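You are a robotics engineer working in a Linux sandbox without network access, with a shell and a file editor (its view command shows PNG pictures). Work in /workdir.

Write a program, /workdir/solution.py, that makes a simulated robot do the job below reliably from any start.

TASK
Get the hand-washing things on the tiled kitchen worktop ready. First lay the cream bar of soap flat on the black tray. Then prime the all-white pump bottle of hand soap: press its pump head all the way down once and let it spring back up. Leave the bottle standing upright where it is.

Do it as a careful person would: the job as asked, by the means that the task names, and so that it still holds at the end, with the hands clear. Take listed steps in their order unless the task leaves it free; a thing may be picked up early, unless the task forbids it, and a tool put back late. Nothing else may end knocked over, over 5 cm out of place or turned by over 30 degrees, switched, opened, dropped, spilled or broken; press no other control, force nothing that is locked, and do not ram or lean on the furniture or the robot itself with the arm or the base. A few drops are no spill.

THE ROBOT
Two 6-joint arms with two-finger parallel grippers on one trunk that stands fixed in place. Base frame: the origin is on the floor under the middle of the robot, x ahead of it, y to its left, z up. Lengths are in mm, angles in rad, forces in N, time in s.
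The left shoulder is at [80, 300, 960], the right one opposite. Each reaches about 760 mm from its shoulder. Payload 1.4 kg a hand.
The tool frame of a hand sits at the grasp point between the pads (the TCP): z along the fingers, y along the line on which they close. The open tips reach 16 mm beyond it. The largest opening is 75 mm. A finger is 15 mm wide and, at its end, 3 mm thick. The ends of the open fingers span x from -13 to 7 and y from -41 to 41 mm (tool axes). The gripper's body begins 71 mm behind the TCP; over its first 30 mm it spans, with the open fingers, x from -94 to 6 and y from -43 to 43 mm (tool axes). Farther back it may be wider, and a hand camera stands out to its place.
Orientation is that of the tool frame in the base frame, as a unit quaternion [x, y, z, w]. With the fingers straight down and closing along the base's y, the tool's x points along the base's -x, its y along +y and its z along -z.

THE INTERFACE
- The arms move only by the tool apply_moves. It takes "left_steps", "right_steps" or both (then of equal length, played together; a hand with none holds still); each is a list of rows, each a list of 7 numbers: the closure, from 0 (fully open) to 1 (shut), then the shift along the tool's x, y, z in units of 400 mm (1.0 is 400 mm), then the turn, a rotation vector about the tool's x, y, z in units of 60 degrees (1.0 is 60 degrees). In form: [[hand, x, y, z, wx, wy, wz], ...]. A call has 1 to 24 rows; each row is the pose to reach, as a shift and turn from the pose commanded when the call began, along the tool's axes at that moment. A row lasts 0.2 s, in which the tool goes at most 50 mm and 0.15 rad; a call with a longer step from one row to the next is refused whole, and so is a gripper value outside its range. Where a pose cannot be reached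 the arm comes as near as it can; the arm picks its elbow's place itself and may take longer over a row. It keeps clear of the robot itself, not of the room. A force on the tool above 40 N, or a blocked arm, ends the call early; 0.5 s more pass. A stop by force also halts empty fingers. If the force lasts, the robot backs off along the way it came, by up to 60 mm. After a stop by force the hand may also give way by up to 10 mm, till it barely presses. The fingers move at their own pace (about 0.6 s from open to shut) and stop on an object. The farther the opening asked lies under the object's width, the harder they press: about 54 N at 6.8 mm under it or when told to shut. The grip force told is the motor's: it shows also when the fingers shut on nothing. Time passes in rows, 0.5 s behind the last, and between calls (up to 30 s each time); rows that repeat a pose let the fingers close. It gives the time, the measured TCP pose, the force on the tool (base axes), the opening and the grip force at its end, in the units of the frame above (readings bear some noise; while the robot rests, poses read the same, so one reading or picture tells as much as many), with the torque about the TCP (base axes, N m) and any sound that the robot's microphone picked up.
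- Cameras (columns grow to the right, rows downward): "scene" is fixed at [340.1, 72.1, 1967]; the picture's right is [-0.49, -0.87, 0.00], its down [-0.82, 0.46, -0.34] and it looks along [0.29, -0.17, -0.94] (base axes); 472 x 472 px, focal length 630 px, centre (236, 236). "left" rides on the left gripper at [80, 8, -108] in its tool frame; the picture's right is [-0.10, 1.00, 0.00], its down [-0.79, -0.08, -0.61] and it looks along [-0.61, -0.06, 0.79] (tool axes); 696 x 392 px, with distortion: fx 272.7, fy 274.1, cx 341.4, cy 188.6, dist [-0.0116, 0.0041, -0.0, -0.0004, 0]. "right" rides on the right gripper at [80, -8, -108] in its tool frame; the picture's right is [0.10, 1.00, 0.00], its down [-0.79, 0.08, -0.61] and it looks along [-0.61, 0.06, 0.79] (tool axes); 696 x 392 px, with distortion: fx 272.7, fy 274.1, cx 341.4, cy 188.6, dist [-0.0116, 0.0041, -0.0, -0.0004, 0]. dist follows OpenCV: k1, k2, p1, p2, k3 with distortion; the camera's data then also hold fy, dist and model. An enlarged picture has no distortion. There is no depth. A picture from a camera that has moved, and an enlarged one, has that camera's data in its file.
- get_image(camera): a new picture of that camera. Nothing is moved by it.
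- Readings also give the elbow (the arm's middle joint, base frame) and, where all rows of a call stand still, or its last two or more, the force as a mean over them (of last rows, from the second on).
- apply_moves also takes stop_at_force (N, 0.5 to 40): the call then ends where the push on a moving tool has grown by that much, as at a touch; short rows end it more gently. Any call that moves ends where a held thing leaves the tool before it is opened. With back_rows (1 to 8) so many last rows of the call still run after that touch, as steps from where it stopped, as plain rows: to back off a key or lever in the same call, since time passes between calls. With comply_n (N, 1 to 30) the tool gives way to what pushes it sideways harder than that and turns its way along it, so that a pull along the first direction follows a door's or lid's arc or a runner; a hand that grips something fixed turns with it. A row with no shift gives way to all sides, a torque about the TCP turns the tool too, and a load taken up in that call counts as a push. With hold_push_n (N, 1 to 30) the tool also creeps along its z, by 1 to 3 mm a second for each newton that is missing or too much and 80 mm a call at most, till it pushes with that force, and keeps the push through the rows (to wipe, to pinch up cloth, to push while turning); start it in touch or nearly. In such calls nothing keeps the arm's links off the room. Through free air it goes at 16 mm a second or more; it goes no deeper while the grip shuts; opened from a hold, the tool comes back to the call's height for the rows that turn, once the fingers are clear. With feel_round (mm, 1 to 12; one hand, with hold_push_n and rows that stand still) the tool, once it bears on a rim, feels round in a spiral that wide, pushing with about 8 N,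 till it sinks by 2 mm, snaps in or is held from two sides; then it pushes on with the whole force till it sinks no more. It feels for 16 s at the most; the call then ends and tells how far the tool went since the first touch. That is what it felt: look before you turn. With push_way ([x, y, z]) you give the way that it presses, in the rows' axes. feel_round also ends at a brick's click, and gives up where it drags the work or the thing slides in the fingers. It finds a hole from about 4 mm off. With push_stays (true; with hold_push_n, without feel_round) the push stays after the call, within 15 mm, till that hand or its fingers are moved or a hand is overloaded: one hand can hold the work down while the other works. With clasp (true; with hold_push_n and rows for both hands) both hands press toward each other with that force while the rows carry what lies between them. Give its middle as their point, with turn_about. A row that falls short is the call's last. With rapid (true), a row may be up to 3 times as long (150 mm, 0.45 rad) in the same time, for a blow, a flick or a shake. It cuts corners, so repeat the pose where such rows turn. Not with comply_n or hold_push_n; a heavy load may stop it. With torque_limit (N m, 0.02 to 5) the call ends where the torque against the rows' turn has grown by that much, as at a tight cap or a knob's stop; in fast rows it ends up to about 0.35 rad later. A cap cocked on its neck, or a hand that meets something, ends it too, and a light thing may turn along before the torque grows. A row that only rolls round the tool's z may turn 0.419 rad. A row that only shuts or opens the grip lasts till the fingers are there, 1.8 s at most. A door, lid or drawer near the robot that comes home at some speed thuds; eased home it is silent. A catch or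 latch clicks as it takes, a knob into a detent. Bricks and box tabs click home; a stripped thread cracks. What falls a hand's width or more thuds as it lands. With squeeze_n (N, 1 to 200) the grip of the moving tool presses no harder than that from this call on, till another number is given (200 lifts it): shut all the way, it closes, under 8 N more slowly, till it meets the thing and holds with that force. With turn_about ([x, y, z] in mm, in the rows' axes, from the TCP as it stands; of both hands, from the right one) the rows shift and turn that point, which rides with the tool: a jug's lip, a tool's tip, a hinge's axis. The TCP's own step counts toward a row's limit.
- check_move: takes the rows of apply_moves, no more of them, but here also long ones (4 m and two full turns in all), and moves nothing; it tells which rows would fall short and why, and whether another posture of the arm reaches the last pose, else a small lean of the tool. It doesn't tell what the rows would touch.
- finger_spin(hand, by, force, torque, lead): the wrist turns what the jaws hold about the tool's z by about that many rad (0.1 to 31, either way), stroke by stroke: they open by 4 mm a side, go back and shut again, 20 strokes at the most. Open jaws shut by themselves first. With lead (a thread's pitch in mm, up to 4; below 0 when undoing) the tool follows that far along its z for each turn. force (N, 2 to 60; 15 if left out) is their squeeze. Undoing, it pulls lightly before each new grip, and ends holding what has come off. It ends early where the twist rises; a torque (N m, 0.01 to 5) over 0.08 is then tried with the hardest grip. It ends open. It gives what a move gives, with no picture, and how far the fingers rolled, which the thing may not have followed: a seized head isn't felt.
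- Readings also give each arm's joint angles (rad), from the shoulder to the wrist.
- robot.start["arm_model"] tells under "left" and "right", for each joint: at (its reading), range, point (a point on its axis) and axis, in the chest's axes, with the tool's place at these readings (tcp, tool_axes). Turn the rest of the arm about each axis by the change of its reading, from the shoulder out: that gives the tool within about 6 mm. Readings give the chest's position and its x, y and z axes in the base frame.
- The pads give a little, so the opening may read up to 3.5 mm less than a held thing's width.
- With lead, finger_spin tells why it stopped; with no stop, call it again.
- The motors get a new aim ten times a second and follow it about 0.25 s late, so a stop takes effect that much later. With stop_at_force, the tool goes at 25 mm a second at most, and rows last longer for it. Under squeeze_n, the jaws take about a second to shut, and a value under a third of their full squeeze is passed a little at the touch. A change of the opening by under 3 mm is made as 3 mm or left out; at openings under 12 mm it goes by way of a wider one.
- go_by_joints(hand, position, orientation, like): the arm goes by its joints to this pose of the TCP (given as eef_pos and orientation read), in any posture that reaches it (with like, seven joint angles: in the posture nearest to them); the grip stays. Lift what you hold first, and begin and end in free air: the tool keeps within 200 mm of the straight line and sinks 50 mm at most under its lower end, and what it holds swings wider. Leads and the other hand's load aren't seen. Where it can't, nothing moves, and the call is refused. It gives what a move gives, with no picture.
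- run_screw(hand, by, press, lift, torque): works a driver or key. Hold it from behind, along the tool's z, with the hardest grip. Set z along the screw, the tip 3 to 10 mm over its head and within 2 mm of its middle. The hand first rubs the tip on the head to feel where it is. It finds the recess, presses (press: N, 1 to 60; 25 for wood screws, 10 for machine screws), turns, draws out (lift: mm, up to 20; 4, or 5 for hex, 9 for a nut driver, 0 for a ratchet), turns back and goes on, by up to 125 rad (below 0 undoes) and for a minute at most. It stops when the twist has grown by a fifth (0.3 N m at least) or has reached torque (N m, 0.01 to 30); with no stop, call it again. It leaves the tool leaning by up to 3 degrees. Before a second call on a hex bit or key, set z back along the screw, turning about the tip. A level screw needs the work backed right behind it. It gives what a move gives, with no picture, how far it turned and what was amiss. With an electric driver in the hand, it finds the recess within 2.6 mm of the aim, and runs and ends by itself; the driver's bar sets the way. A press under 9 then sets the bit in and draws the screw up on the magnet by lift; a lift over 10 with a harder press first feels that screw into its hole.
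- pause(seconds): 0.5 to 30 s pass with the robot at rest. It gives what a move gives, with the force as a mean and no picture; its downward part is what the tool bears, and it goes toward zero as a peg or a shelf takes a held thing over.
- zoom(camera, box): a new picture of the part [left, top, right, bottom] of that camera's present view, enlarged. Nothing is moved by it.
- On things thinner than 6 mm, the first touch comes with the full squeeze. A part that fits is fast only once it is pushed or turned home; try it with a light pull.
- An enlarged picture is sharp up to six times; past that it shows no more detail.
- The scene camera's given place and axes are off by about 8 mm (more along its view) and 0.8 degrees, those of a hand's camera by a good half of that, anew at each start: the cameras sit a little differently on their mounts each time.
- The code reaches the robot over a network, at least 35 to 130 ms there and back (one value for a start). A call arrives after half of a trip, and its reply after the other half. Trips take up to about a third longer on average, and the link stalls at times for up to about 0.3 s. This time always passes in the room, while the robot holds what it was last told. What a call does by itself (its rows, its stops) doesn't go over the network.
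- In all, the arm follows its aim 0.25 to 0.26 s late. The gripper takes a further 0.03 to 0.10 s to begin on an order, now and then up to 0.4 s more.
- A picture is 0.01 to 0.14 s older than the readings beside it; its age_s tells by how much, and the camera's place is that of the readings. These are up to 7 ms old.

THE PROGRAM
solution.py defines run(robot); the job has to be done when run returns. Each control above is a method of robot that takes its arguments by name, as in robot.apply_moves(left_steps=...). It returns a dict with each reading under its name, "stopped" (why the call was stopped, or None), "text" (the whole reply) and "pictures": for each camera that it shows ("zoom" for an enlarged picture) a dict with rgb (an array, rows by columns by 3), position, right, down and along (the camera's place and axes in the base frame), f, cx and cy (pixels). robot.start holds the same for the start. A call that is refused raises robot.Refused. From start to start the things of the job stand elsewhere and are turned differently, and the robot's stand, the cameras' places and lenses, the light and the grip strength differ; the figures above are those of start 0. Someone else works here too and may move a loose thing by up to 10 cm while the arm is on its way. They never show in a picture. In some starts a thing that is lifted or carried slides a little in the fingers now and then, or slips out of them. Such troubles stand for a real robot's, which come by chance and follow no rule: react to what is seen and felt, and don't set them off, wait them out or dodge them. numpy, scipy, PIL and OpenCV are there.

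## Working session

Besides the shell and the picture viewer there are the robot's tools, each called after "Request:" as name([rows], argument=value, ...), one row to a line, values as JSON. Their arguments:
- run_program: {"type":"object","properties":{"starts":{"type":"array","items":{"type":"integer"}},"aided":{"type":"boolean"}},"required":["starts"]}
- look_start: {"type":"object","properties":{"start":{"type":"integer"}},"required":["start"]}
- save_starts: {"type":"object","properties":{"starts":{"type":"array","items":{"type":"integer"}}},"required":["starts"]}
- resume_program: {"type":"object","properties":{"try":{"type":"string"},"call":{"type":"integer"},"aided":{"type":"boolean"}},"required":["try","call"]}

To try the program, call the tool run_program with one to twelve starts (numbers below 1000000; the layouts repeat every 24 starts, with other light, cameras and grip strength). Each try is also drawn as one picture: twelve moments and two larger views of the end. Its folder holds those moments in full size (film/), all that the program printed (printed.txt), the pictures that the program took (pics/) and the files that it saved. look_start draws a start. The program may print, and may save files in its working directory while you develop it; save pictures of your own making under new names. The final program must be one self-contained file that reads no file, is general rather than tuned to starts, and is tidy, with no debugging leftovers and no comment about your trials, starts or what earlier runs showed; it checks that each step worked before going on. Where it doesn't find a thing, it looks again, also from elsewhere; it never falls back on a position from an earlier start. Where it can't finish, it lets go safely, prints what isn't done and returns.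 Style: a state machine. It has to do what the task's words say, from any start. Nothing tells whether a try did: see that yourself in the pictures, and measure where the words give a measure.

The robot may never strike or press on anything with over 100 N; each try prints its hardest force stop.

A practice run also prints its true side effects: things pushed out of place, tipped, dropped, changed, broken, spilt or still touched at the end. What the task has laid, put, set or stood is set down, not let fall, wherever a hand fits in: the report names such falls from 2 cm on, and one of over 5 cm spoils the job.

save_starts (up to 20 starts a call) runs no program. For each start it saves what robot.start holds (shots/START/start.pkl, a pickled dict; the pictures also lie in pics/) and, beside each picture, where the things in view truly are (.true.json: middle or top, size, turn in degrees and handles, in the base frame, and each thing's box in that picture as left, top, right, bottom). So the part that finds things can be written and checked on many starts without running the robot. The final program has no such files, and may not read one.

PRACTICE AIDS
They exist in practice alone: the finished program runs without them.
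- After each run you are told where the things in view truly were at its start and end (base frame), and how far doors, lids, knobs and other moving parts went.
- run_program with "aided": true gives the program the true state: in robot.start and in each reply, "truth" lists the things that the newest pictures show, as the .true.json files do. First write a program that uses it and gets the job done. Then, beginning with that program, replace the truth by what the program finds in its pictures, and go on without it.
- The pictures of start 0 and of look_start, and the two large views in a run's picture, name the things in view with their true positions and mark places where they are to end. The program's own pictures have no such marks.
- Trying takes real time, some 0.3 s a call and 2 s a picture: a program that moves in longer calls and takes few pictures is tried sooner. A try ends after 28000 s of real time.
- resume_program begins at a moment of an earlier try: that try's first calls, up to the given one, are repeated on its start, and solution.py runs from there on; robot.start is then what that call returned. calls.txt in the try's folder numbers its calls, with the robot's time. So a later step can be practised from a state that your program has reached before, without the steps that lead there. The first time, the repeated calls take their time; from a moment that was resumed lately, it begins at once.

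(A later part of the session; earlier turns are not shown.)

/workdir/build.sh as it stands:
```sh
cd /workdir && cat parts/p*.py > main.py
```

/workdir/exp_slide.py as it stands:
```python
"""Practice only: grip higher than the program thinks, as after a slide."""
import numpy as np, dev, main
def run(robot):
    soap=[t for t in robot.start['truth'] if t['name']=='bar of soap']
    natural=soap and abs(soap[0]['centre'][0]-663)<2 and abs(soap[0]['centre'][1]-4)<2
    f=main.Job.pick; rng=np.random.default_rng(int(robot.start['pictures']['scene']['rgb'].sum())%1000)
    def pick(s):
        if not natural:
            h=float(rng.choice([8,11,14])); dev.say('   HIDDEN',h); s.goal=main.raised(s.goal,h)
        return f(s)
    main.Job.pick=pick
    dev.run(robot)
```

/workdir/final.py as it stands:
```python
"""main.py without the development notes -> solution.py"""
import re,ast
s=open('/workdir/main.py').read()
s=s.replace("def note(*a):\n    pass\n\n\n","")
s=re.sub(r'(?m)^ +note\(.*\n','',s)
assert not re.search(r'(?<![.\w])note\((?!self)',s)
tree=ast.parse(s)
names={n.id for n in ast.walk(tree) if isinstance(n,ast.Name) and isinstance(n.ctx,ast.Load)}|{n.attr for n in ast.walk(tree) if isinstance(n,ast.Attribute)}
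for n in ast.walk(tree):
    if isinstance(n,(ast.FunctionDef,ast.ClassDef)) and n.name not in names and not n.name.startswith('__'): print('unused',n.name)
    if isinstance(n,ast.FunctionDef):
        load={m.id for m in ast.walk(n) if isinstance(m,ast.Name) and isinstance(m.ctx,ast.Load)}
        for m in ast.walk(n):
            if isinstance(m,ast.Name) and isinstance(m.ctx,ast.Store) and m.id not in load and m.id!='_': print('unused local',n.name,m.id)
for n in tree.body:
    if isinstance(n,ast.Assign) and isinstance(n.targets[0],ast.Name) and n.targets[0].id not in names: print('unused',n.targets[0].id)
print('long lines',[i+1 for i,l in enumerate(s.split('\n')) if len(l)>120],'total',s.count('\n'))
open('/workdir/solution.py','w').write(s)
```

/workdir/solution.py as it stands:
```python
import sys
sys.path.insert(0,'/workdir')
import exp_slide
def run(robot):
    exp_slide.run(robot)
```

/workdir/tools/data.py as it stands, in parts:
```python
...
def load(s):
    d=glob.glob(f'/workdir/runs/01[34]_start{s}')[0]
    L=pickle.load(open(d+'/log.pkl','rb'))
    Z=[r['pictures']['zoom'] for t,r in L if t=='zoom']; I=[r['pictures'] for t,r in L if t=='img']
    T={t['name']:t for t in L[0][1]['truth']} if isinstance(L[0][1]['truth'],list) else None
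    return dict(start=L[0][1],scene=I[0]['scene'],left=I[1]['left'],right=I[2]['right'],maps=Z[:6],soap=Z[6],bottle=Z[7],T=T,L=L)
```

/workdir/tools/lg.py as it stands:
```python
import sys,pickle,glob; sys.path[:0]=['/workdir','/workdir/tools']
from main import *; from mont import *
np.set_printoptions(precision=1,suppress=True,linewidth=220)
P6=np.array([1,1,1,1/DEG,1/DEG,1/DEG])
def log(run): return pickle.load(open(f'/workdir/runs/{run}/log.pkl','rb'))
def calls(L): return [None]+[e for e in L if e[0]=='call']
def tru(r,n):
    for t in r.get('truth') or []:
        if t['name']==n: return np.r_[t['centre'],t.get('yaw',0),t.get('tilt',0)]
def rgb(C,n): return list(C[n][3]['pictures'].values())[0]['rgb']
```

```bash
cd /workdir; sh build.sh && python3 final.py && cp solution.py solution_v2.py; md5sum solution.py; grep -nE 'open\(|import |truth|pickle|start[0-9]' solution.py
```

```text
long lines [] total 1852
7c22c6066818f6d8aa8a8798de2fadb5  solution.py
6:import copy
7:import itertools
8:from dataclasses import dataclass, replace
10:import cv2
11:import numpy as np
12:from scipy.optimize import least_squares, minimize
13:from scipy.spatial.transform import Rotation
```

Request:
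run_program(starts=[7200,7201,7202,7203,7204,7205,7206,7207,7208,7209,7210,7211])

```text
start 7200: the program ran to its end; ended at 226 s after 187 calls; force stops 0; side effects: none; picture: runs/074_start7200/film.png
truly, at the start (base frame, mm): bar of soap middle [654.0, 75.0, 892.0], turned -56.0 degrees; tea tray top [729.0, -204.0, 885.0], turned 86.0 degrees; hand soap pump middle [732.0, -162.0, 1050.0], slid to -0.0 (shut 0.0, open 13.0); left burner knob middle [507.0, -430.0, 780.0], turned to -0.0 degrees (shut 0.0, open 150.0); rear burner knob middle [507.0, -430.0, 700.0], turned to 0.0 degrees (shut 0.0, open 150.0); lacquer tray middle [729.0, -204.0, 889.0], turned 86.0 degrees; hand soap bottle middle [732.0, -154.0, 957.0], turned -3.0 degrees; chopstick drawer middle [702.0, -61.0, 767.0], slid to 0.0 (shut 0.0, open 400.0); right sink cupboard door middle [523.0, 448.0, 505.0], turned to 0.0 degrees (shut 0.0, open 100.0); fish grill drawer middle [602.0, -655.0, 704.0], slid to 0.0 (shut 0.0, open 320.0)
truly, at the end (base frame, mm): bar of soap middle [697.0, -297.0, 897.0], turned 0.0 degrees; tea tray top [729.0, -204.0, 885.0], turned 86.0 degrees; hand soap pump middle [732.0, -162.0, 1050.0], slid to -0.0 (shut 0.0, open 13.0); left burner knob middle [507.0, -430.0, 780.0], turned to -0.0 degrees (shut 0.0, open 150.0); rear burner knob middle [507.0, -430.0, 700.0], turned to 0.0 degrees (shut 0.0, open 150.0); lacquer tray middle [729.0, -204.0, 889.0], turned 86.0 degrees; hand soap bottle middle [733.0, -154.0, 957.0], turned -4.0 degrees
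truly, parts that move: hand soap pump slides from 0 (shut) to 13 (open) mm: -0 at the start, -0 to 1.7 on the way, -0 at the end; left burner knob turns from 0 (shut) to 150 (open) degrees: -0 at the start, -0 to -0 on the way, -0 at the end; rear burner knob turns from 0 (shut) to 150 (open) degrees: 0 at the start, 0 to 0 on the way, 0 at the end; chopstick drawer slides from 0 (shut) to 400 (open) mm: 0 at the start, 0 to 0 on the way, 0 at the end; right sink cupboard door turns from 0 (shut) to 100 (open) degrees: 0 at the start, 0 to 0 on the way, 0 at the end; fish grill drawer slides from 0 (shut) to 320 (open) mm: 0 at the start, 0 to 0 on the way, 0 at the end
carry: the right arm stopped in row 6 (right hand): the held thing left the tool; the commanded pose is now the measured one

start 7201: the program ran to its end; ended at 122 s after 110 calls; force stops 0; side effects: none; picture: runs/074_start7201/film.png
truly, at the start (base frame, mm): bar of soap middle [548.0, 132.0, 893.0], turned -11.0 degrees; tea tray top [726.0, -115.0, 885.0], turned -106.0 degrees; hand soap pump middle [715.0, -155.0, 1050.0], slid to -0.0 (shut 0.0, open 13.0); left burner knob middle [507.0, -430.0, 780.0], turned to -0.0 degrees (shut 0.0, open 150.0); rear burner knob middle [507.0, -430.0, 700.0], turned to 0.0 degrees (shut 0.0, open 150.0); hand soap bottle middle [712.0, -163.0, 957.0], turned 164.0 degrees; lacquer tray middle [726.0, -115.0, 889.0], turned -106.0 degrees; chopstick drawer middle [702.0, -61.0, 767.0], slid to 0.0 (shut 0.0, open 400.0); right sink cupboard door middle [523.0, 448.0, 505.0], turned to 0.0 degrees (shut 0.0, open 100.0); fish grill drawer middle [602.0, -655.0, 704.0], slid to 0.0 (shut 0.0, open 320.0)
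truly, at the end (base frame, mm): bar of soap middle [723.0, -45.0, 897.0], turned 5.0 degrees; tea tray top [726.0, -115.0, 885.0], turned -106.0 degrees; hand soap pump middle [715.0, -155.0, 1050.0], slid to -0.0 (shut 0.0, open 13.0); left burner knob middle [507.0, -430.0, 780.0], turned to -0.0 degrees (shut 0.0, open 150.0); rear burner knob middle [507.0, -430.0, 700.0], turned to 0.0 degrees (shut 0.0, open 150.0); hand soap bottle middle [712.0, -163.0, 957.0], turned 164.0 degrees; lacquer tray middle [726.0, -115.0, 889.0], turned -106.0 degrees
truly, parts that move: hand soap pump slides from 0 (shut) to 13 (open) mm: -0 at the start, -0 to 2.4 on the way, -0 at the end; left burner knob turns from 0 (shut) to 150 (open) degrees: -0 at the start, -0 to -0 on the way, -0 at the end; rear burner knob turns from 0 (shut) to 150 (open) degrees: 0 at the start, 0 to 0 on the way, 0 at the end; chopstick drawer slides from 0 (shut) to 400 (open) mm: 0 at the start, 0 to 0 on the way, 0 at the end; right sink cupboard door turns from 0 (shut) to 100 (open) degrees: 0 at the start, 0 to 0 on the way, 0 at the end; fish grill drawer slides from 0 (shut) to 320 (open) mm: 0 at the start, 0 to 0 on the way, 0 at the end

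start 7202: the program ran to its end; ended at 154 s after 134 calls; force stops 0; side effects: none; picture: runs/074_start7202/film.png
truly, at the start (base frame, mm): bar of soap middle [627.0, 86.0, 892.0], turned -134.0 degrees; tea tray top [636.0, -260.0, 886.0], turned -77.0 degrees; hand soap pump middle [646.0, -301.0, 1051.0], slid to -0.0 (shut 0.0, open 13.0); left burner knob middle [507.0, -430.0, 780.0], turned to 0.0 degrees (shut 0.0, open 150.0); lacquer tray middle [636.0, -260.0, 890.0], turned -77.0 degrees; rear burner knob middle [507.0, -430.0, 700.0], turned to 0.0 degrees (shut 0.0, open 150.0); hand soap bottle middle [647.0, -309.0, 957.0], turned -167.0 degrees; chopstick drawer middle [702.0, -61.0, 767.0], slid to 0.0 (shut 0.0, open 400.0); right sink cupboard door middle [523.0, 448.0, 505.0], turned to 0.0 degrees (shut 0.0, open 100.0)
truly, at the end (base frame, mm): bar of soap middle [617.0, -163.0, 898.0], turned -165.0 degrees; tea tray top [636.0, -260.0, 886.0], turned -77.0 degrees; hand soap pump middle [646.0, -301.0, 1051.0], slid to -0.0 (shut 0.0, open 13.0); left burner knob middle [507.0, -430.0, 780.0], turned to 0.0 degrees (shut 0.0, open 150.0); hand soap bottle middle [648.0, -309.0, 957.0], turned -167.0 degrees; lacquer tray middle [636.0, -260.0, 890.0], turned -77.0 degrees; rear burner knob middle [507.0, -430.0, 700.0], turned to 0.0 degrees (shut 0.0, open 150.0)
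truly, parts that move: hand soap pump slides from 0 (shut) to 13 (open) mm: -0 at the start, -0 to 2.3 on the way, -0 at the end; left burner knob turns from 0 (shut) to 150 (open) degrees: 0 at the start, 0 to 0 on the way, 0 at the end; rear burner knob turns from 0 (shut) to 150 (open) degrees: 0 at the start, 0 to 0 on the way, 0 at the end; chopstick drawer slides from 0 (shut) to 400 (open) mm: 0 at the start, 0 to 0 on the way, 0 at the end; right sink cupboard door turns from 0 (shut) to 100 (open) degrees: 0 at the start, 0 to 0 on the way, 0 at the end

start 7203: the program ran to its end; ended at 164 s after 146 calls; force stops 0; side effects: none; picture: runs/074_start7203/film.png
truly, at the start (base frame, mm): bar of soap middle [633.0, 73.0, 892.0], turned 159.0 degrees; tea tray top [655.0, -214.0, 885.0], turned -99.0 degrees; hand soap pump middle [648.0, -255.0, 1050.0], slid to -0.0 (shut 0.0, open 13.0); left burner knob middle [507.0, -430.0, 780.0], turned to 0.0 degrees (shut 0.0, open 150.0); rear burner knob middle [507.0, -430.0, 700.0], turned to -0.0 degrees (shut 0.0, open 150.0); hand soap bottle middle [647.0, -263.0, 957.0], turned 171.0 degrees; lacquer tray middle [655.0, -214.0, 889.0], turned -99.0 degrees; chopstick drawer middle [702.0, -61.0, 767.0], slid to 0.0 (shut 0.0, open 400.0); right sink cupboard door middle [523.0, 448.0, 505.0], turned to 0.0 degrees (shut 0.0, open 100.0); fish grill drawer middle [602.0, -655.0, 704.0], slid to 0.0 (shut 0.0, open 320.0)
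truly, at the end (base frame, mm): bar of soap middle [649.0, -109.0, 897.0], turned 166.0 degrees; tea tray top [655.0, -214.0, 885.0], turned -99.0 degrees; hand soap pump middle [648.0, -255.0, 1050.0], slid to -0.0 (shut 0.0, open 13.0); left burner knob middle [507.0, -430.0, 780.0], turned to 0.0 degrees (shut 0.0, open 150.0); hand soap bottle middle [647.0, -263.0, 957.0], turned 171.0 degrees; lacquer tray middle [655.0, -214.0, 889.0], turned -99.0 degrees; rear burner knob middle [507.0, -430.0, 700.0], turned to -0.0 degrees (shut 0.0, open 150.0)
truly, parts that move: hand soap pump slides from 0 (shut) to 13 (open) mm: -0 at the start, -0 to 1.6 on the way, -0 at the end; left burner knob turns from 0 (shut) to 150 (open) degrees: 0 at the start, 0 to 0 on the way, 0 at the end; rear burner knob turns from 0 (shut) to 150 (open) degrees: -0 at the start, -0 to -0 on the way, -0 at the end; chopstick drawer slides from 0 (shut) to 400 (open) mm: 0 at the start, 0 to 0 on the way, 0 at the end; right sink cupboard door turns from 0 (shut) to 100 (open) degrees: 0 at the start, 0 to 0 on the way, 0 at the end; fish grill drawer slides from 0 (shut) to 320 (open) mm: 0 at the start, 0 to 0 on the way, 0 at the end

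start 7204: the program ran to its end; ended at 163 s after 144 calls; force stops 0; side effects: none; picture: runs/074_start7204/film.png
truly, at the start (base frame, mm): bar of soap middle [648.0, 49.0, 892.0], turned 23.0 degrees; tea tray top [637.0, -198.0, 886.0], turned -61.0 degrees; hand soap pump middle [658.0, -234.0, 1051.0], slid to -0.0 (shut 0.0, open 13.0); left burner knob middle [507.0, -430.0, 780.0], turned to 0.0 degrees (shut 0.0, open 150.0); rear burner knob middle [507.0, -430.0, 700.0], turned to 0.0 degrees (shut 0.0, open 150.0); lacquer tray middle [637.0, -198.0, 890.0], turned -61.0 degrees; hand soap bottle middle [662.0, -242.0, 957.0], turned -150.0 degrees; chopstick drawer middle [702.0, -61.0, 767.0], slid to 0.0 (shut 0.0, open 400.0); right sink cupboard door middle [523.0, 448.0, 505.0], turned to 0.0 degrees (shut 0.0, open 100.0); fish grill drawer middle [602.0, -655.0, 704.0], slid to 0.0 (shut 0.0, open 320.0)
truly, at the end (base frame, mm): bar of soap middle [559.0, -153.0, 898.0], turned -47.0 degrees; tea tray top [637.0, -198.0, 886.0], turned -60.0 degrees; hand soap pump middle [658.0, -235.0, 1051.0], slid to -0.0 (shut 0.0, open 13.0); left burner knob middle [507.0, -430.0, 780.0], turned to 0.0 degrees (shut 0.0, open 150.0); hand soap bottle middle [662.0, -242.0, 957.0], turned -151.0 degrees; lacquer tray middle [637.0, -198.0, 890.0], turned -60.0 degrees; rear burner knob middle [507.0, -430.0, 700.0], turned to 0.0 degrees (shut 0.0, open 150.0)
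truly, parts that move: hand soap pump slides from 0 (shut) to 13 (open) mm: -0 at the start, -0 to 1.2 on the way, -0 at the end; left burner knob turns from 0 (shut) to 150 (open) degrees: 0 at the start, 0 to 0 on the way, 0 at the end; rear burner knob turns from 0 (shut) to 150 (open) degrees: 0 at the start, 0 to 0 on the way, 0 at the end; chopstick drawer slides from 0 (shut) to 400 (open) mm: 0 at the start, 0 to 0 on the way, 0 at the end; right sink cupboard door turns from 0 (shut) to 100 (open) degrees: 0 at the start, 0 to 0 on the way, 0 at the end; fish grill drawer slides from 0 (shut) to 320 (open) mm: 0 at the start, 0 to 0 on the way, 0 at the end
carry: the left arm stopped in row 12 (left hand): the held thing left the tool; the commanded pose is now the measured one

start 7205: the program ran to its end; ended at 137 s after 120 calls; force stops 0; side effects: none; picture: runs/074_start7205/film.png
truly, at the start (base frame, mm): bar of soap middle [551.0, 111.0, 893.0], turned 147.0 degrees; tea tray top [652.0, -134.0, 886.0], turned 30.0 degrees; hand soap pump middle [689.0, -113.0, 1051.0], slid to -0.0 (shut 0.0, open 13.0); left burner knob middle [507.0, -430.0, 780.0], turned to -0.0 degrees (shut 0.0, open 150.0); rear burner knob middle [507.0, -430.0, 700.0], turned to 0.0 degrees (shut 0.0, open 150.0); lacquer tray middle [652.0, -134.0, 890.0], turned 30.0 degrees; hand soap bottle middle [695.0, -109.0, 957.0], turned -60.0 degrees; chopstick drawer middle [702.0, -61.0, 767.0], slid to 0.0 (shut 0.0, open 400.0); right sink cupboard door middle [523.0, 448.0, 505.0], turned to 0.0 degrees (shut 0.0, open 100.0); fish grill drawer middle [602.0, -655.0, 704.0], slid to 0.0 (shut 0.0, open 320.0)
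truly, at the end (base frame, mm): bar of soap middle [553.0, -154.0, 898.0], turned 137.0 degrees; tea tray top [652.0, -134.0, 886.0], turned 30.0 degrees; hand soap pump middle [689.0, -113.0, 1051.0], slid to -0.0 (shut 0.0, open 13.0); left burner knob middle [507.0, -430.0, 780.0], turned to -0.0 degrees (shut 0.0, open 150.0); rear burner knob middle [507.0, -430.0, 700.0], turned to 0.0 degrees (shut 0.0, open 150.0); lacquer tray middle [652.0, -134.0, 890.0], turned 30.0 degrees; hand soap bottle middle [696.0, -109.0, 957.0], turned -59.0 degrees
truly, parts that move: hand soap pump slides from 0 (shut) to 13 (open) mm: -0 at the start, -0 to 1.5 on the way, -0 at the end; left burner knob turns from 0 (shut) to 150 (open) degrees: -0 at the start, -0 to -0 on the way, -0 at the end; rear burner knob turns from 0 (shut) to 150 (open) degrees: 0 at the start, 0 to 0 on the way, 0 at the end; chopstick drawer slides from 0 (shut) to 400 (open) mm: 0 at the start, 0 to 0 on the way, 0 at the end; right sink cupboard door turns from 0 (shut) to 100 (open) degrees: 0 at the start, 0 to 0 on the way, 0 at the end; fish grill drawer slides from 0 (shut) to 320 (open) mm: 0 at the start, 0 to 0 on the way, 0 at the end

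start 7206: the program ran to its end; ended at 200 s after 156 calls; force stops 0; side effects: none; picture: runs/074_start7206/film.png
truly, at the start (base frame, mm): bar of soap middle [663.0, 4.0, 892.0], turned -63.0 degrees; tea tray top [630.0, -183.0, 886.0], turned 175.0 degrees; hand soap pump middle [589.0, -179.0, 1051.0], slid to -0.0 (shut 0.0, open 13.0); left burner knob middle [507.0, -430.0, 780.0], turned to -0.0 degrees (shut 0.0, open 150.0); hand soap bottle middle [580.0, -178.0, 958.0], turned 85.0 degrees; rear burner knob middle [507.0, -430.0, 700.0], turned to -0.0 degrees (shut 0.0, open 150.0); lacquer tray middle [630.0, -183.0, 890.0], turned 175.0 degrees; chopstick drawer middle [702.0, -61.0, 767.0], slid to 0.0 (shut 0.0, open 400.0); right sink cupboard door middle [523.0, 448.0, 505.0], turned to 0.0 degrees (shut 0.0, open 100.0); fish grill drawer middle [602.0, -655.0, 704.0], slid to 0.0 (shut 0.0, open 320.0)
truly, at the end (base frame, mm): bar of soap middle [553.0, -116.0, 898.0], turned -3.0 degrees; tea tray top [630.0, -183.0, 886.0], turned 175.0 degrees; hand soap pump middle [589.0, -179.0, 1051.0], slid to -0.0 (shut 0.0, open 13.0); left burner knob middle [507.0, -430.0, 780.0], turned to -0.0 degrees (shut 0.0, open 150.0); hand soap bottle middle [581.0, -178.0, 958.0], turned 85.0 degrees; lacquer tray middle [630.0, -183.0, 890.0], turned 175.0 degrees; rear burner knob middle [507.0, -430.0, 700.0], turned to -0.0 degrees (shut 0.0, open 150.0)
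truly, parts that move: hand soap pump slides from 0 (shut) to 13 (open) mm: -0 at the start, -0 to 1.4 on the way, -0 at the end; left burner knob turns from 0 (shut) to 150 (open) degrees: -0 at the start, -0 to -0 on the way, -0 at the end; rear burner knob turns from 0 (shut) to 150 (open) degrees: -0 at the start, -0 to -0 on the way, -0 at the end; chopstick drawer slides from 0 (shut) to 400 (open) mm: 0 at the start, 0 to 0 on the way, 0 at the end; right sink cupboard door turns from 0 (shut) to 100 (open) degrees: 0 at the start, 0 to 0 on the way, 0 at the end; fish grill drawer slides from 0 (shut) to 320 (open) mm: 0 at the start, 0 to 0 on the way, 0 at the end

start 7207: the program ran to its end; ended at 121 s after 116 calls; force stops 0; side effects: none; picture: runs/074_start7207/film.png
truly, at the start (base frame, mm): bar of soap middle [662.0, 118.0, 892.0], turned -5.0 degrees; tea tray top [701.0, -107.0, 885.0], turned -91.0 degrees; hand soap pump middle [700.0, -149.0, 1050.0], slid to -0.0 (shut 0.0, open 13.0); left burner knob middle [507.0, -430.0, 780.0], turned to -0.0 degrees (shut 0.0, open 150.0); rear burner knob middle [507.0, -430.0, 700.0], turned to -0.0 degrees (shut 0.0, open 150.0); hand soap bottle middle [700.0, -157.0, 957.0], turned 179.0 degrees; lacquer tray middle [701.0, -107.0, 889.0], turned -91.0 degrees; chopstick drawer middle [702.0, -61.0, 767.0], slid to 0.0 (shut 0.0, open 400.0); right sink cupboard door middle [523.0, 448.0, 505.0], turned to 0.0 degrees (shut 0.0, open 100.0); fish grill drawer middle [602.0, -655.0, 704.0], slid to 0.0 (shut 0.0, open 320.0)
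truly, at the end (base frame, mm): bar of soap middle [666.0, -14.0, 897.0], turned -26.0 degrees; tea tray top [701.0, -107.0, 885.0], turned -91.0 degrees; hand soap pump middle [700.0, -149.0, 1050.0], slid to -0.0 (shut 0.0, open 13.0); left burner knob middle [507.0, -430.0, 780.0], turned to -0.0 degrees (shut 0.0, open 150.0); rear burner knob middle [507.0, -430.0, 700.0], turned to -0.0 degrees (shut 0.0, open 150.0); hand soap bottle middle [700.0, -157.0, 957.0], turned 179.0 degrees; lacquer tray middle [701.0, -107.0, 889.0], turned -91.0 degrees
truly, parts that move: hand soap pump slides from 0 (shut) to 13 (open) mm: -0 at the start, -0 to 1.4 on the way, -0 at the end; left burner knob turns from 0 (shut) to 150 (open) degrees: -0 at the start, -0 to -0 on the way, -0 at the end; rear burner knob turns from 0 (shut) to 150 (open) degrees: -0 at the start, -0 to -0 on the way, -0 at the end; chopstick drawer slides from 0 (shut) to 400 (open) mm: 0 at the start, 0 to 0 on the way, 0 at the end; right sink cupboard door turns from 0 (shut) to 100 (open) degrees: 0 at the start, 0 to 0 on the way, 0 at the end; fish grill drawer slides from 0 (shut) to 320 (open) mm: 0 at the start, 0 to 0 on the way, 0 at the end

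start 7208: the program ran to its end; ended at 204 s after 170 calls; force stops 0; side effects: none; picture: runs/074_start7208/film.png
truly, at the start (base frame, mm): bar of soap middle [769.0, 171.0, 892.0], turned -94.0 degrees; tea tray top [623.0, -199.0, 886.0], turned -55.0 degrees; hand soap pump middle [648.0, -233.0, 1051.0], slid to -0.0 (shut 0.0, open 13.0); left burner knob middle [507.0, -430.0, 780.0], turned to 0.0 degrees (shut 0.0, open 150.0); lacquer tray middle [623.0, -199.0, 890.0], turned -55.0 degrees; rear burner knob middle [507.0, -430.0, 700.0], turned to 0.0 degrees (shut 0.0, open 150.0); hand soap bottle middle [652.0, -240.0, 957.0], turned -145.0 degrees; chopstick drawer middle [702.0, -61.0, 767.0], slid to 0.0 (shut 0.0, open 400.0); right sink cupboard door middle [523.0, 448.0, 505.0], turned to 0.0 degrees (shut 0.0, open 100.0); fish grill drawer middle [602.0, -655.0, 704.0], slid to 0.0 (shut 0.0, open 320.0)
truly, at the end (base frame, mm): bar of soap middle [554.0, -152.0, 898.0], turned -55.0 degrees; tea tray top [623.0, -199.0, 886.0], turned -55.0 degrees; hand soap pump middle [648.0, -233.0, 1051.0], slid to -0.0 (shut 0.0, open 13.0); left burner knob middle [507.0, -430.0, 780.0], turned to 0.0 degrees (shut 0.0, open 150.0); hand soap bottle middle [652.0, -240.0, 958.0], turned -145.0 degrees; lacquer tray middle [623.0, -199.0, 890.0], turned -55.0 degrees; rear burner knob middle [507.0, -430.0, 700.0], turned to 0.0 degrees (shut 0.0, open 150.0)
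truly, parts that move: hand soap pump slides from 0 (shut) to 13 (open) mm: -0 at the start, -0 to 1.1 on the way, -0 at the end; left burner knob turns from 0 (shut) to 150 (open) degrees: 0 at the start, 0 to 0 on the way, 0 at the end; rear burner knob turns from 0 (shut) to 150 (open) degrees: 0 at the start, 0 to 0 on the way, 0 at the end; chopstick drawer slides from 0 (shut) to 400 (open) mm: 0 at the start, 0 to 0 on the way, 0 at the end; right sink cupboard door turns from 0 (shut) to 100 (open) degrees: 0 at the start, 0 to 0 on the way, 0 at the end; fish grill drawer slides from 0 (shut) to 320 (open) mm: 0 at the start, 0 to 0 on the way, 0 at the end; kitchen tap lever turns from 0 (shut) to 60 (open) degrees: 0 at the start, 0 to 0 on the way, 0 at the end

start 7209: the program ran to its end; ended at 256 s after 212 calls; force stops 0; side effects: none; picture: runs/074_start7209/film.png
truly, at the start (base frame, mm): bar of soap middle [769.0, -13.0, 892.0], turned -118.0 degrees; hand soap pump middle [645.0, -206.0, 1050.0], slid to -0.0 (shut 0.0, open 13.0); left burner knob middle [507.0, -430.0, 780.0], turned to -0.0 degrees (shut 0.0, open 150.0); rear burner knob middle [507.0, -430.0, 700.0], turned to -0.0 degrees (shut 0.0, open 150.0); lacquer tray middle [644.0, -248.0, 889.0], turned 88.0 degrees; hand soap bottle middle [645.0, -198.0, 957.0], turned -1.0 degrees; chopstick drawer middle [702.0, -61.0, 767.0], slid to 0.0 (shut 0.0, open 400.0); right sink cupboard door middle [523.0, 448.0, 505.0], turned to 0.0 degrees (shut 0.0, open 100.0); fish grill drawer middle [602.0, -655.0, 704.0], slid to 0.0 (shut 0.0, open 320.0)
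truly, at the end (base frame, mm): bar of soap middle [612.0, -298.0, 897.0], turned -168.0 degrees; tea tray top [643.0, -248.0, 885.0], turned 89.0 degrees; hand soap pump middle [643.0, -206.0, 1050.0], slid to -0.0 (shut 0.0, open 13.0); left burner knob middle [507.0, -430.0, 780.0], turned to -0.0 degrees (shut 0.0, open 150.0); lacquer tray middle [643.0, -248.0, 889.0], turned 89.0 degrees; hand soap bottle middle [644.0, -198.0, 957.0], turned -1.0 degrees; rear burner knob middle [507.0, -430.0, 700.0], turned to -0.0 degrees (shut 0.0, open 150.0)
truly, parts that move: hand soap pump slides from 0 (shut) to 13 (open) mm: -0 at the start, -0 to 1.4 on the way, -0 at the end; left burner knob turns from 0 (shut) to 150 (open) degrees: -0 at the start, -0 to -0 on the way, -0 at the end; rear burner knob turns from 0 (shut) to 150 (open) degrees: -0 at the start, -0 to -0 on the way, -0 at the end; chopstick drawer slides from 0 (shut) to 400 (open) mm: 0 at the start, 0 to 0 on the way, 0 at the end; right sink cupboard door turns from 0 (shut) to 100 (open) degrees: 0 at the start, 0 to 0 on the way, 0 at the end; fish grill drawer slides from 0 (shut) to 320 (open) mm: 0 at the start, 0 to 0 on the way, 0 at the end
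drag: the finger has slipped off the soap

start 7210: the program ran to its end; ended at 185 s after 162 calls; force stops 0; side effects: none; picture: runs/074_start7210/film.png
truly, at the start (base frame, mm): bar of soap middle [688.0, 63.0, 892.0], turned 122.0 degrees; tea tray top [672.0, -284.0, 885.0], turned 111.0 degrees; hand soap pump middle [657.0, -245.0, 1050.0], slid to -0.0 (shut 0.0, open 13.0); left burner knob middle [507.0, -430.0, 780.0], turned to -0.0 degrees (shut 0.0, open 150.0); rear burner knob middle [507.0, -430.0, 700.0], turned to 0.0 degrees (shut 0.0, open 150.0); hand soap bottle middle [654.0, -237.0, 957.0], turned 21.0 degrees; lacquer tray middle [672.0, -284.0, 889.0], turned 111.0 degrees; chopstick drawer middle [702.0, -61.0, 767.0], slid to 0.0 (shut 0.0, open 400.0); right sink cupboard door middle [523.0, 448.0, 505.0], turned to 0.0 degrees (shut 0.0, open 100.0); fish grill drawer middle [602.0, -655.0, 704.0], slid to 0.0 (shut 0.0, open 320.0)
truly, at the end (base frame, mm): bar of soap middle [662.0, -351.0, 897.0], turned -153.0 degrees; tea tray top [672.0, -284.0, 885.0], turned 111.0 degrees; hand soap pump middle [657.0, -245.0, 1050.0], slid to -0.0 (shut 0.0, open 13.0); left burner knob middle [507.0, -430.0, 780.0], turned to -0.0 degrees (shut 0.0, open 150.0); hand soap bottle middle [654.0, -237.0, 957.0], turned 21.0 degrees; lacquer tray middle [672.0, -284.0, 889.0], turned 111.0 degrees; rear burner knob middle [507.0, -430.0, 700.0], turned to 0.0 degrees (shut 0.0, open 150.0)
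truly, parts that move: hand soap pump slides from 0 (shut) to 13 (open) mm: -0 at the start, -0 to 1.9 on the way, -0 at the end; left burner knob turns from 0 (shut) to 150 (open) degrees: -0 at the start, -0 to -0 on the way, -0 at the end; rear burner knob turns from 0 (shut) to 150 (open) degrees: 0 at the start, 0 to 0 on the way, 0 at the end; chopstick drawer slides from 0 (shut) to 400 (open) mm: 0 at the start, 0 to 0 on the way, 0 at the end; right sink cupboard door turns from 0 (shut) to 100 (open) degrees: 0 at the start, 0 to 0 on the way, 0 at the end; fish grill drawer slides from 0 (shut) to 320 (open) mm: 0 at the start, 0 to 0 on the way, 0 at the end

start 7211: the program ran to its end; ended at 212 s after 173 calls; force stops 0; side effects: none; picture: runs/074_start7211/film.png
truly, at the start (base frame, mm): bar of soap middle [679.0, 39.0, 892.0], turned 127.0 degrees; tea tray top [636.0, -213.0, 886.0], turned -6.0 degrees; hand soap pump middle [678.0, -218.0, 1051.0], slid to -0.0 (shut 0.0, open 13.0); left burner knob middle [507.0, -430.0, 780.0], turned to 0.0 degrees (shut 0.0, open 150.0); rear burner knob middle [507.0, -430.0, 700.0], turned to -0.0 degrees (shut 0.0, open 150.0); lacquer tray middle [636.0, -213.0, 890.0], turned -6.0 degrees; hand soap bottle middle [686.0, -219.0, 957.0], turned -96.0 degrees; chopstick drawer middle [702.0, -61.0, 767.0], slid to 0.0 (shut 0.0, open 400.0); right sink cupboard door middle [523.0, 448.0, 505.0], turned to 0.0 degrees (shut 0.0, open 100.0); fish grill drawer middle [602.0, -655.0, 704.0], slid to 0.0 (shut 0.0, open 320.0)
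truly, at the end (base frame, mm): bar of soap middle [584.0, -156.0, 898.0], turned 175.0 degrees; tea tray top [636.0, -213.0, 886.0], turned -6.0 degrees; hand soap pump middle [678.0, -218.0, 1051.0], slid to -0.0 (shut 0.0, open 13.0); left burner knob middle [507.0, -430.0, 780.0], turned to 0.0 degrees (shut 0.0, open 150.0); lacquer tray middle [636.0, -213.0, 890.0], turned -6.0 degrees; rear burner knob middle [507.0, -430.0, 700.0], turned to -0.0 degrees (shut 0.0, open 150.0); hand soap bottle middle [686.0, -219.0, 957.0], turned -96.0 degrees
truly, parts that move: hand soap pump slides from 0 (shut) to 13 (open) mm: -0 at the start, -0 to 1.9 on the way, -0 at the end; left burner knob turns from 0 (shut) to 150 (open) degrees: 0 at the start, 0 to 0 on the way, 0 at the end; rear burner knob turns from 0 (shut) to 150 (open) degrees: -0 at the start, -0 to -0 on the way, -0 at the end; chopstick drawer slides from 0 (shut) to 400 (open) mm: 0 at the start, 0 to 0 on the way, 0 at the end; right sink cupboard door turns from 0 (shut) to 100 (open) degrees: 0 at the start, 0 to 0 on the way, 0 at the end; fish grill drawer slides from 0 (shut) to 320 (open) mm: 0 at the start, 0 to 0 on the way, 0 at the end
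carry: the soap has slid in the fingers
```

```bash
cd /workdir; for f in exp_hold.py exp_top.py exp_need.py; do echo "## $f"; cat $f; done; echo; cat tools/need.py; for d in runs/*/; do if [ -f $d/solution.py ]; then k=$(grep -oE 'exp_[a-z0-9]+' $d/solution.py | head -1); [ -n "$k" ] && echo -n "$(basename $d):$k "; fi; done
```

```text
## exp_hold.py
import sys
sys.path.insert(0,'/workdir')
import dev,main
from main import *
def exp(robot):
    J=Job(robot); J.prepare(); J.survey(); J.calibrate(); J.survey(); J.aim()
    arm,head=J.arm,J.pump.head; k=arm.kinematics
    side=np.sign(J.goal[3]-k.bearing(head)) or 1
    swing,tilt,beyond=combinations(side*np.arange(50,90,1),np.arange(88,95,2),[26,30])
    contact=np.c_[np.full(len(tilt),UNDERSIDE),0*tilt,TIP[2]-beyond]
    heading=k.bearing(head)+swing*DEG
    poses=poses_at(head+apply(attitude(heading,tilt*DEG),TIP-contact),heading,tilt*DEG)
    q=arm.readings(poses); ok=(k.slack(q)>0.04)&(J.layout.clearance(arm,raised(poses,-13),hand_balls(8),['pump'])>0)
    w=np.where(ok,np.abs(k.give(q,1.0,contact)).max(1),9); i=w.argmin()
    dev.say('plan',swing[i],tilt[i],beyond[i],0.15/w[i],np.degrees(q[i]))
    J.goal=poses[i]-np.r_[head,0,0,0]
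    arm.move(J.over_pump(0,18),stride=10); arm.settle(J.over_pump(0,18),3); J.pump.sight(arm.picture())
    J.touch(); touch,contact=arm.pose(),J.pump.contact
    for F in (5,8,11,13,15,17,19,21,23):
        sunk=arm.readings(raised(touch,-min(F-TOUCH_FORCE,PUMP_STROKE-1)))
        aim=sunk+k.give(sunk,-F,contact)
        stopped=arm.send(np.linspace(arm.aim,aim,4)[[1,2,3,3,3]])
        r=robot.last; T=robot.truth
        dev.say('HOLD F',F,'pump',T['hand soap pump']['now'],'tilt',T['hand soap bottle']['tilt'],'dz %.1f'%(arm.pose()-touch)[2],'force',r[arm.hand+'_force'],'err',np.round(arm.aim-arm.q,3).tolist(),(stopped or '')[:40])
        if stopped: break
    if not stopped: arm.bear_down(touch,TOUCH_FORCE,8)
    arm.rise(raised(touch,25))
def run(robot):
    dev.run(robot,exp)
## exp_top.py
import sys
sys.path.insert(0,'/workdir')
import dev,main,pickle
from main import *
def exp(robot):
    J=Job(robot); J.prepare(); J.survey(); J.calibrate(); J.survey(); J.aim(); J.touch()
    arm=J.arm; k=arm.kinematics; h=arm.hand
    def stroke(tag,tail):
        touch,contact=arm.pose(),J.pump.contact
        steady=float(steady_force(arm,arm.q,contact)); peak=min(PRESS_FORCE,1.5*steady)
        F=np.r_[np.interp(range(1,12),[0,9],[TOUCH_FORCE,steady]),[steady+t*(peak-steady) for t in tail]]
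        sunk=arm.readings(raised(touch,-np.minimum(F-TOUCH_FORCE,PUMP_STROKE-1)))
        t0=robot.pause(seconds=0.5)['clock']
        st=arm.send(sunk+k.give(sunk,-F,contact),rapid=True); r=robot.last
        dev.say('M',tag,'steady %.1f peak %.1f'%(steady,peak),'mean',r.get(h+'_mean force'),'t %.2f'%(r['clock']-t0),len(F),(st or 'ok')[11:18],dev.tr(robot,'hand soap bottle'))
        if st: arm.note(robot.pause(seconds=1))
        arm.rise(raised(touch,20)); arm.settle(J.over_pump(0,18),3); J.touch()
    for _ in range(2):
        stroke('no peak  ',[0.03,0,0])
        stroke('after top',[1,0,0])
    stroke('up to top',[1,1])
    arm.rise(raised(arm.pose(),25))
def run(robot):
    dev.run(robot,exp)
## exp_need.py
import sys
sys.path.insert(0,'/workdir')
import dev,main,pickle
from main import *
def exp(robot):
    J=Job(robot); J.prepare(); J.survey(); J.calibrate(); J.survey(); J.aim(); J.touch()
    arm=J.arm; k=arm.kinematics; h=arm.hand; out={'stairs':[]}
    depth=lambda: robot.truth['hand soap pump']['now']
    def height(contact):
        p,R=k.forward(arm.q); return (p+R@contact)[2]
    def aims(touch,contact,F):
        F=np.asarray(F,float); sunk=arm.readings(raised(touch,-np.minimum(F-TOUCH_FORCE,PUMP_STROKE-1)))
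        return sunk+k.give(sunk,-F,contact)
    def again(touch):
        arm.rise(raised(touch,20)); arm.settle(J.over_pump(0,18),3); J.touch()
    def up(contact):
        R=k.forward(arm.q)[1]
        rows=[[arm.closure,*(R.T@[0,0,z]/400),0,0,0] for z in (8,16,24,32,40,45,45,45)]
        arm.note(robot.apply_moves(**{h+'_steps':rows}))
        p,R=k.forward(arm.aim); arm.aim=k.inverse(p+[0,0,45],R)
        return height(contact)
    for rep in range(2):
        touch,contact=arm.pose(),J.pump.contact; g=abs(k.give(arm.q,1.0,contact)[3]); S=[]
        for G in np.linspace(TOUCH_FORCE*g+0.012,0.15,8):
            aim=aims(touch,contact,[G/g])[0]
            st=arm.send(arm.aim+np.outer([0.5,1,1,1],aim-arm.aim))
            if st: break
            S.append((G/g,depth(),(aim-arm.q)[3],robot.last[h+'_mean force'][2],height(contact),g))
        out['stairs'].append(np.array(S))
        if st: arm.note(robot.pause(seconds=1))
        else: arm.bear_down(touch,TOUCH_FORCE,20)
        again(touch)
    # control: the aim set to where the hand would be with the pump at the bottom
    touch,contact=arm.pose(),J.pump.contact; d0,z0=depth(),height(contact)
    arm.follow([arm.readings(raised(touch,d0-PUMP_STROKE))],10)
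    out['control']=up(contact)-(z0+d0)
    again(touch)
    touch,contact=arm.pose(),J.pump.contact; d0,z0=depth(),height(contact)
    steady=float(steady_force(arm,arm.q,contact)); g=abs(k.give(arm.q,1.0,contact)[3])
    A=aims(touch,contact,np.interp(range(1,14),[0,9],[TOUCH_FORCE,steady]))
    st=arm.send(A); r=robot.last
    out.update(steady=steady,g=g,mean=r.get(h+'_mean force'),stop=st,left=depth(),dist=float(k.distance(touch)),text=r['text'])
    out['held']=up(contact)-(z0+d0)
    pickle.dump(out,open('need.pkl','wb'))
    arm.rise(raised(touch,25))
def run(robot):
    dev.run(robot,exp)

import sys,glob,pickle,numpy as np
np.set_printoptions(precision=1,suppress=True,linewidth=200)
for d in sorted(glob.glob(f'/workdir/runs/{sys.argv[1]}_*')):
    try: o=pickle.load(open(d+'/need.pkl','rb'))
    except Exception as e: print(d,'no data'); continue
    need=[];needF=[]
    for S in o['stairs']:
        S=S[S[:,1]>0.3]
        a=np.polyfit(S[:,1],np.abs(S[:,2])/S[:,5],1); need.append(np.polyval(a,13))
        b=np.polyfit(S[:,1],S[:,3],1); needF.append(np.polyval(b,13))
    print(d[-4:],'dist %.0f'%o['dist'],'seen to %.1f mm'%max(S[:,1].max() for S in o['stairs']),'need(aim)',np.array(need),'need(read)',np.array(needF),'| steady %.1f'%o['steady'],'read',o['mean'] and o['mean'][2],'| depth by latch %.1f'%(13+o['control']-o['held']),(o['stop'] or 'ok')[11:18])
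073_start4800:exp_slide 073_start4803:exp_slide 073_start4806:exp_slide 073_start4811:exp_slide 073_start4815:exp_slide 073_start4819:exp_slide 
```

```bash
cd /workdir; cat > /tmp/deep.py <<'E'
import sys; sys.path.insert(0,'/workdir/tools')
from lg import *
for d in sorted(glob.glob('/workdir/runs/0*')):
    try: L=pickle.load(open(d+'/log.pkl','rb'))
    except Exception: continue
    best=(0,None)
    for n,e in enumerate([e for e in L if e[0]=='call']):
        for t in e[3].get('truth') or []:
            if t['name']=='hand soap pump' and t['now']>best[0]: best=(t['now'],n+1,{k:v for k,v in e[2].items() if 'steps' not in k},(e[3].get('stopped') or '')[:70])
    if best[0]>8.5: print(d[14:],best)
E
python3 /tmp/deep.py
```

```text
034_start18 (8.9, 69, {}, '')
034_start6 (8.8, 84, {}, '')
056_start18 (11.6, 75, {}, '')
056_start2 (9.0, 74, {}, '')
056_start21 (10.1, 79, {}, '')
056_start6 (13.0, 82, {}, '')
```

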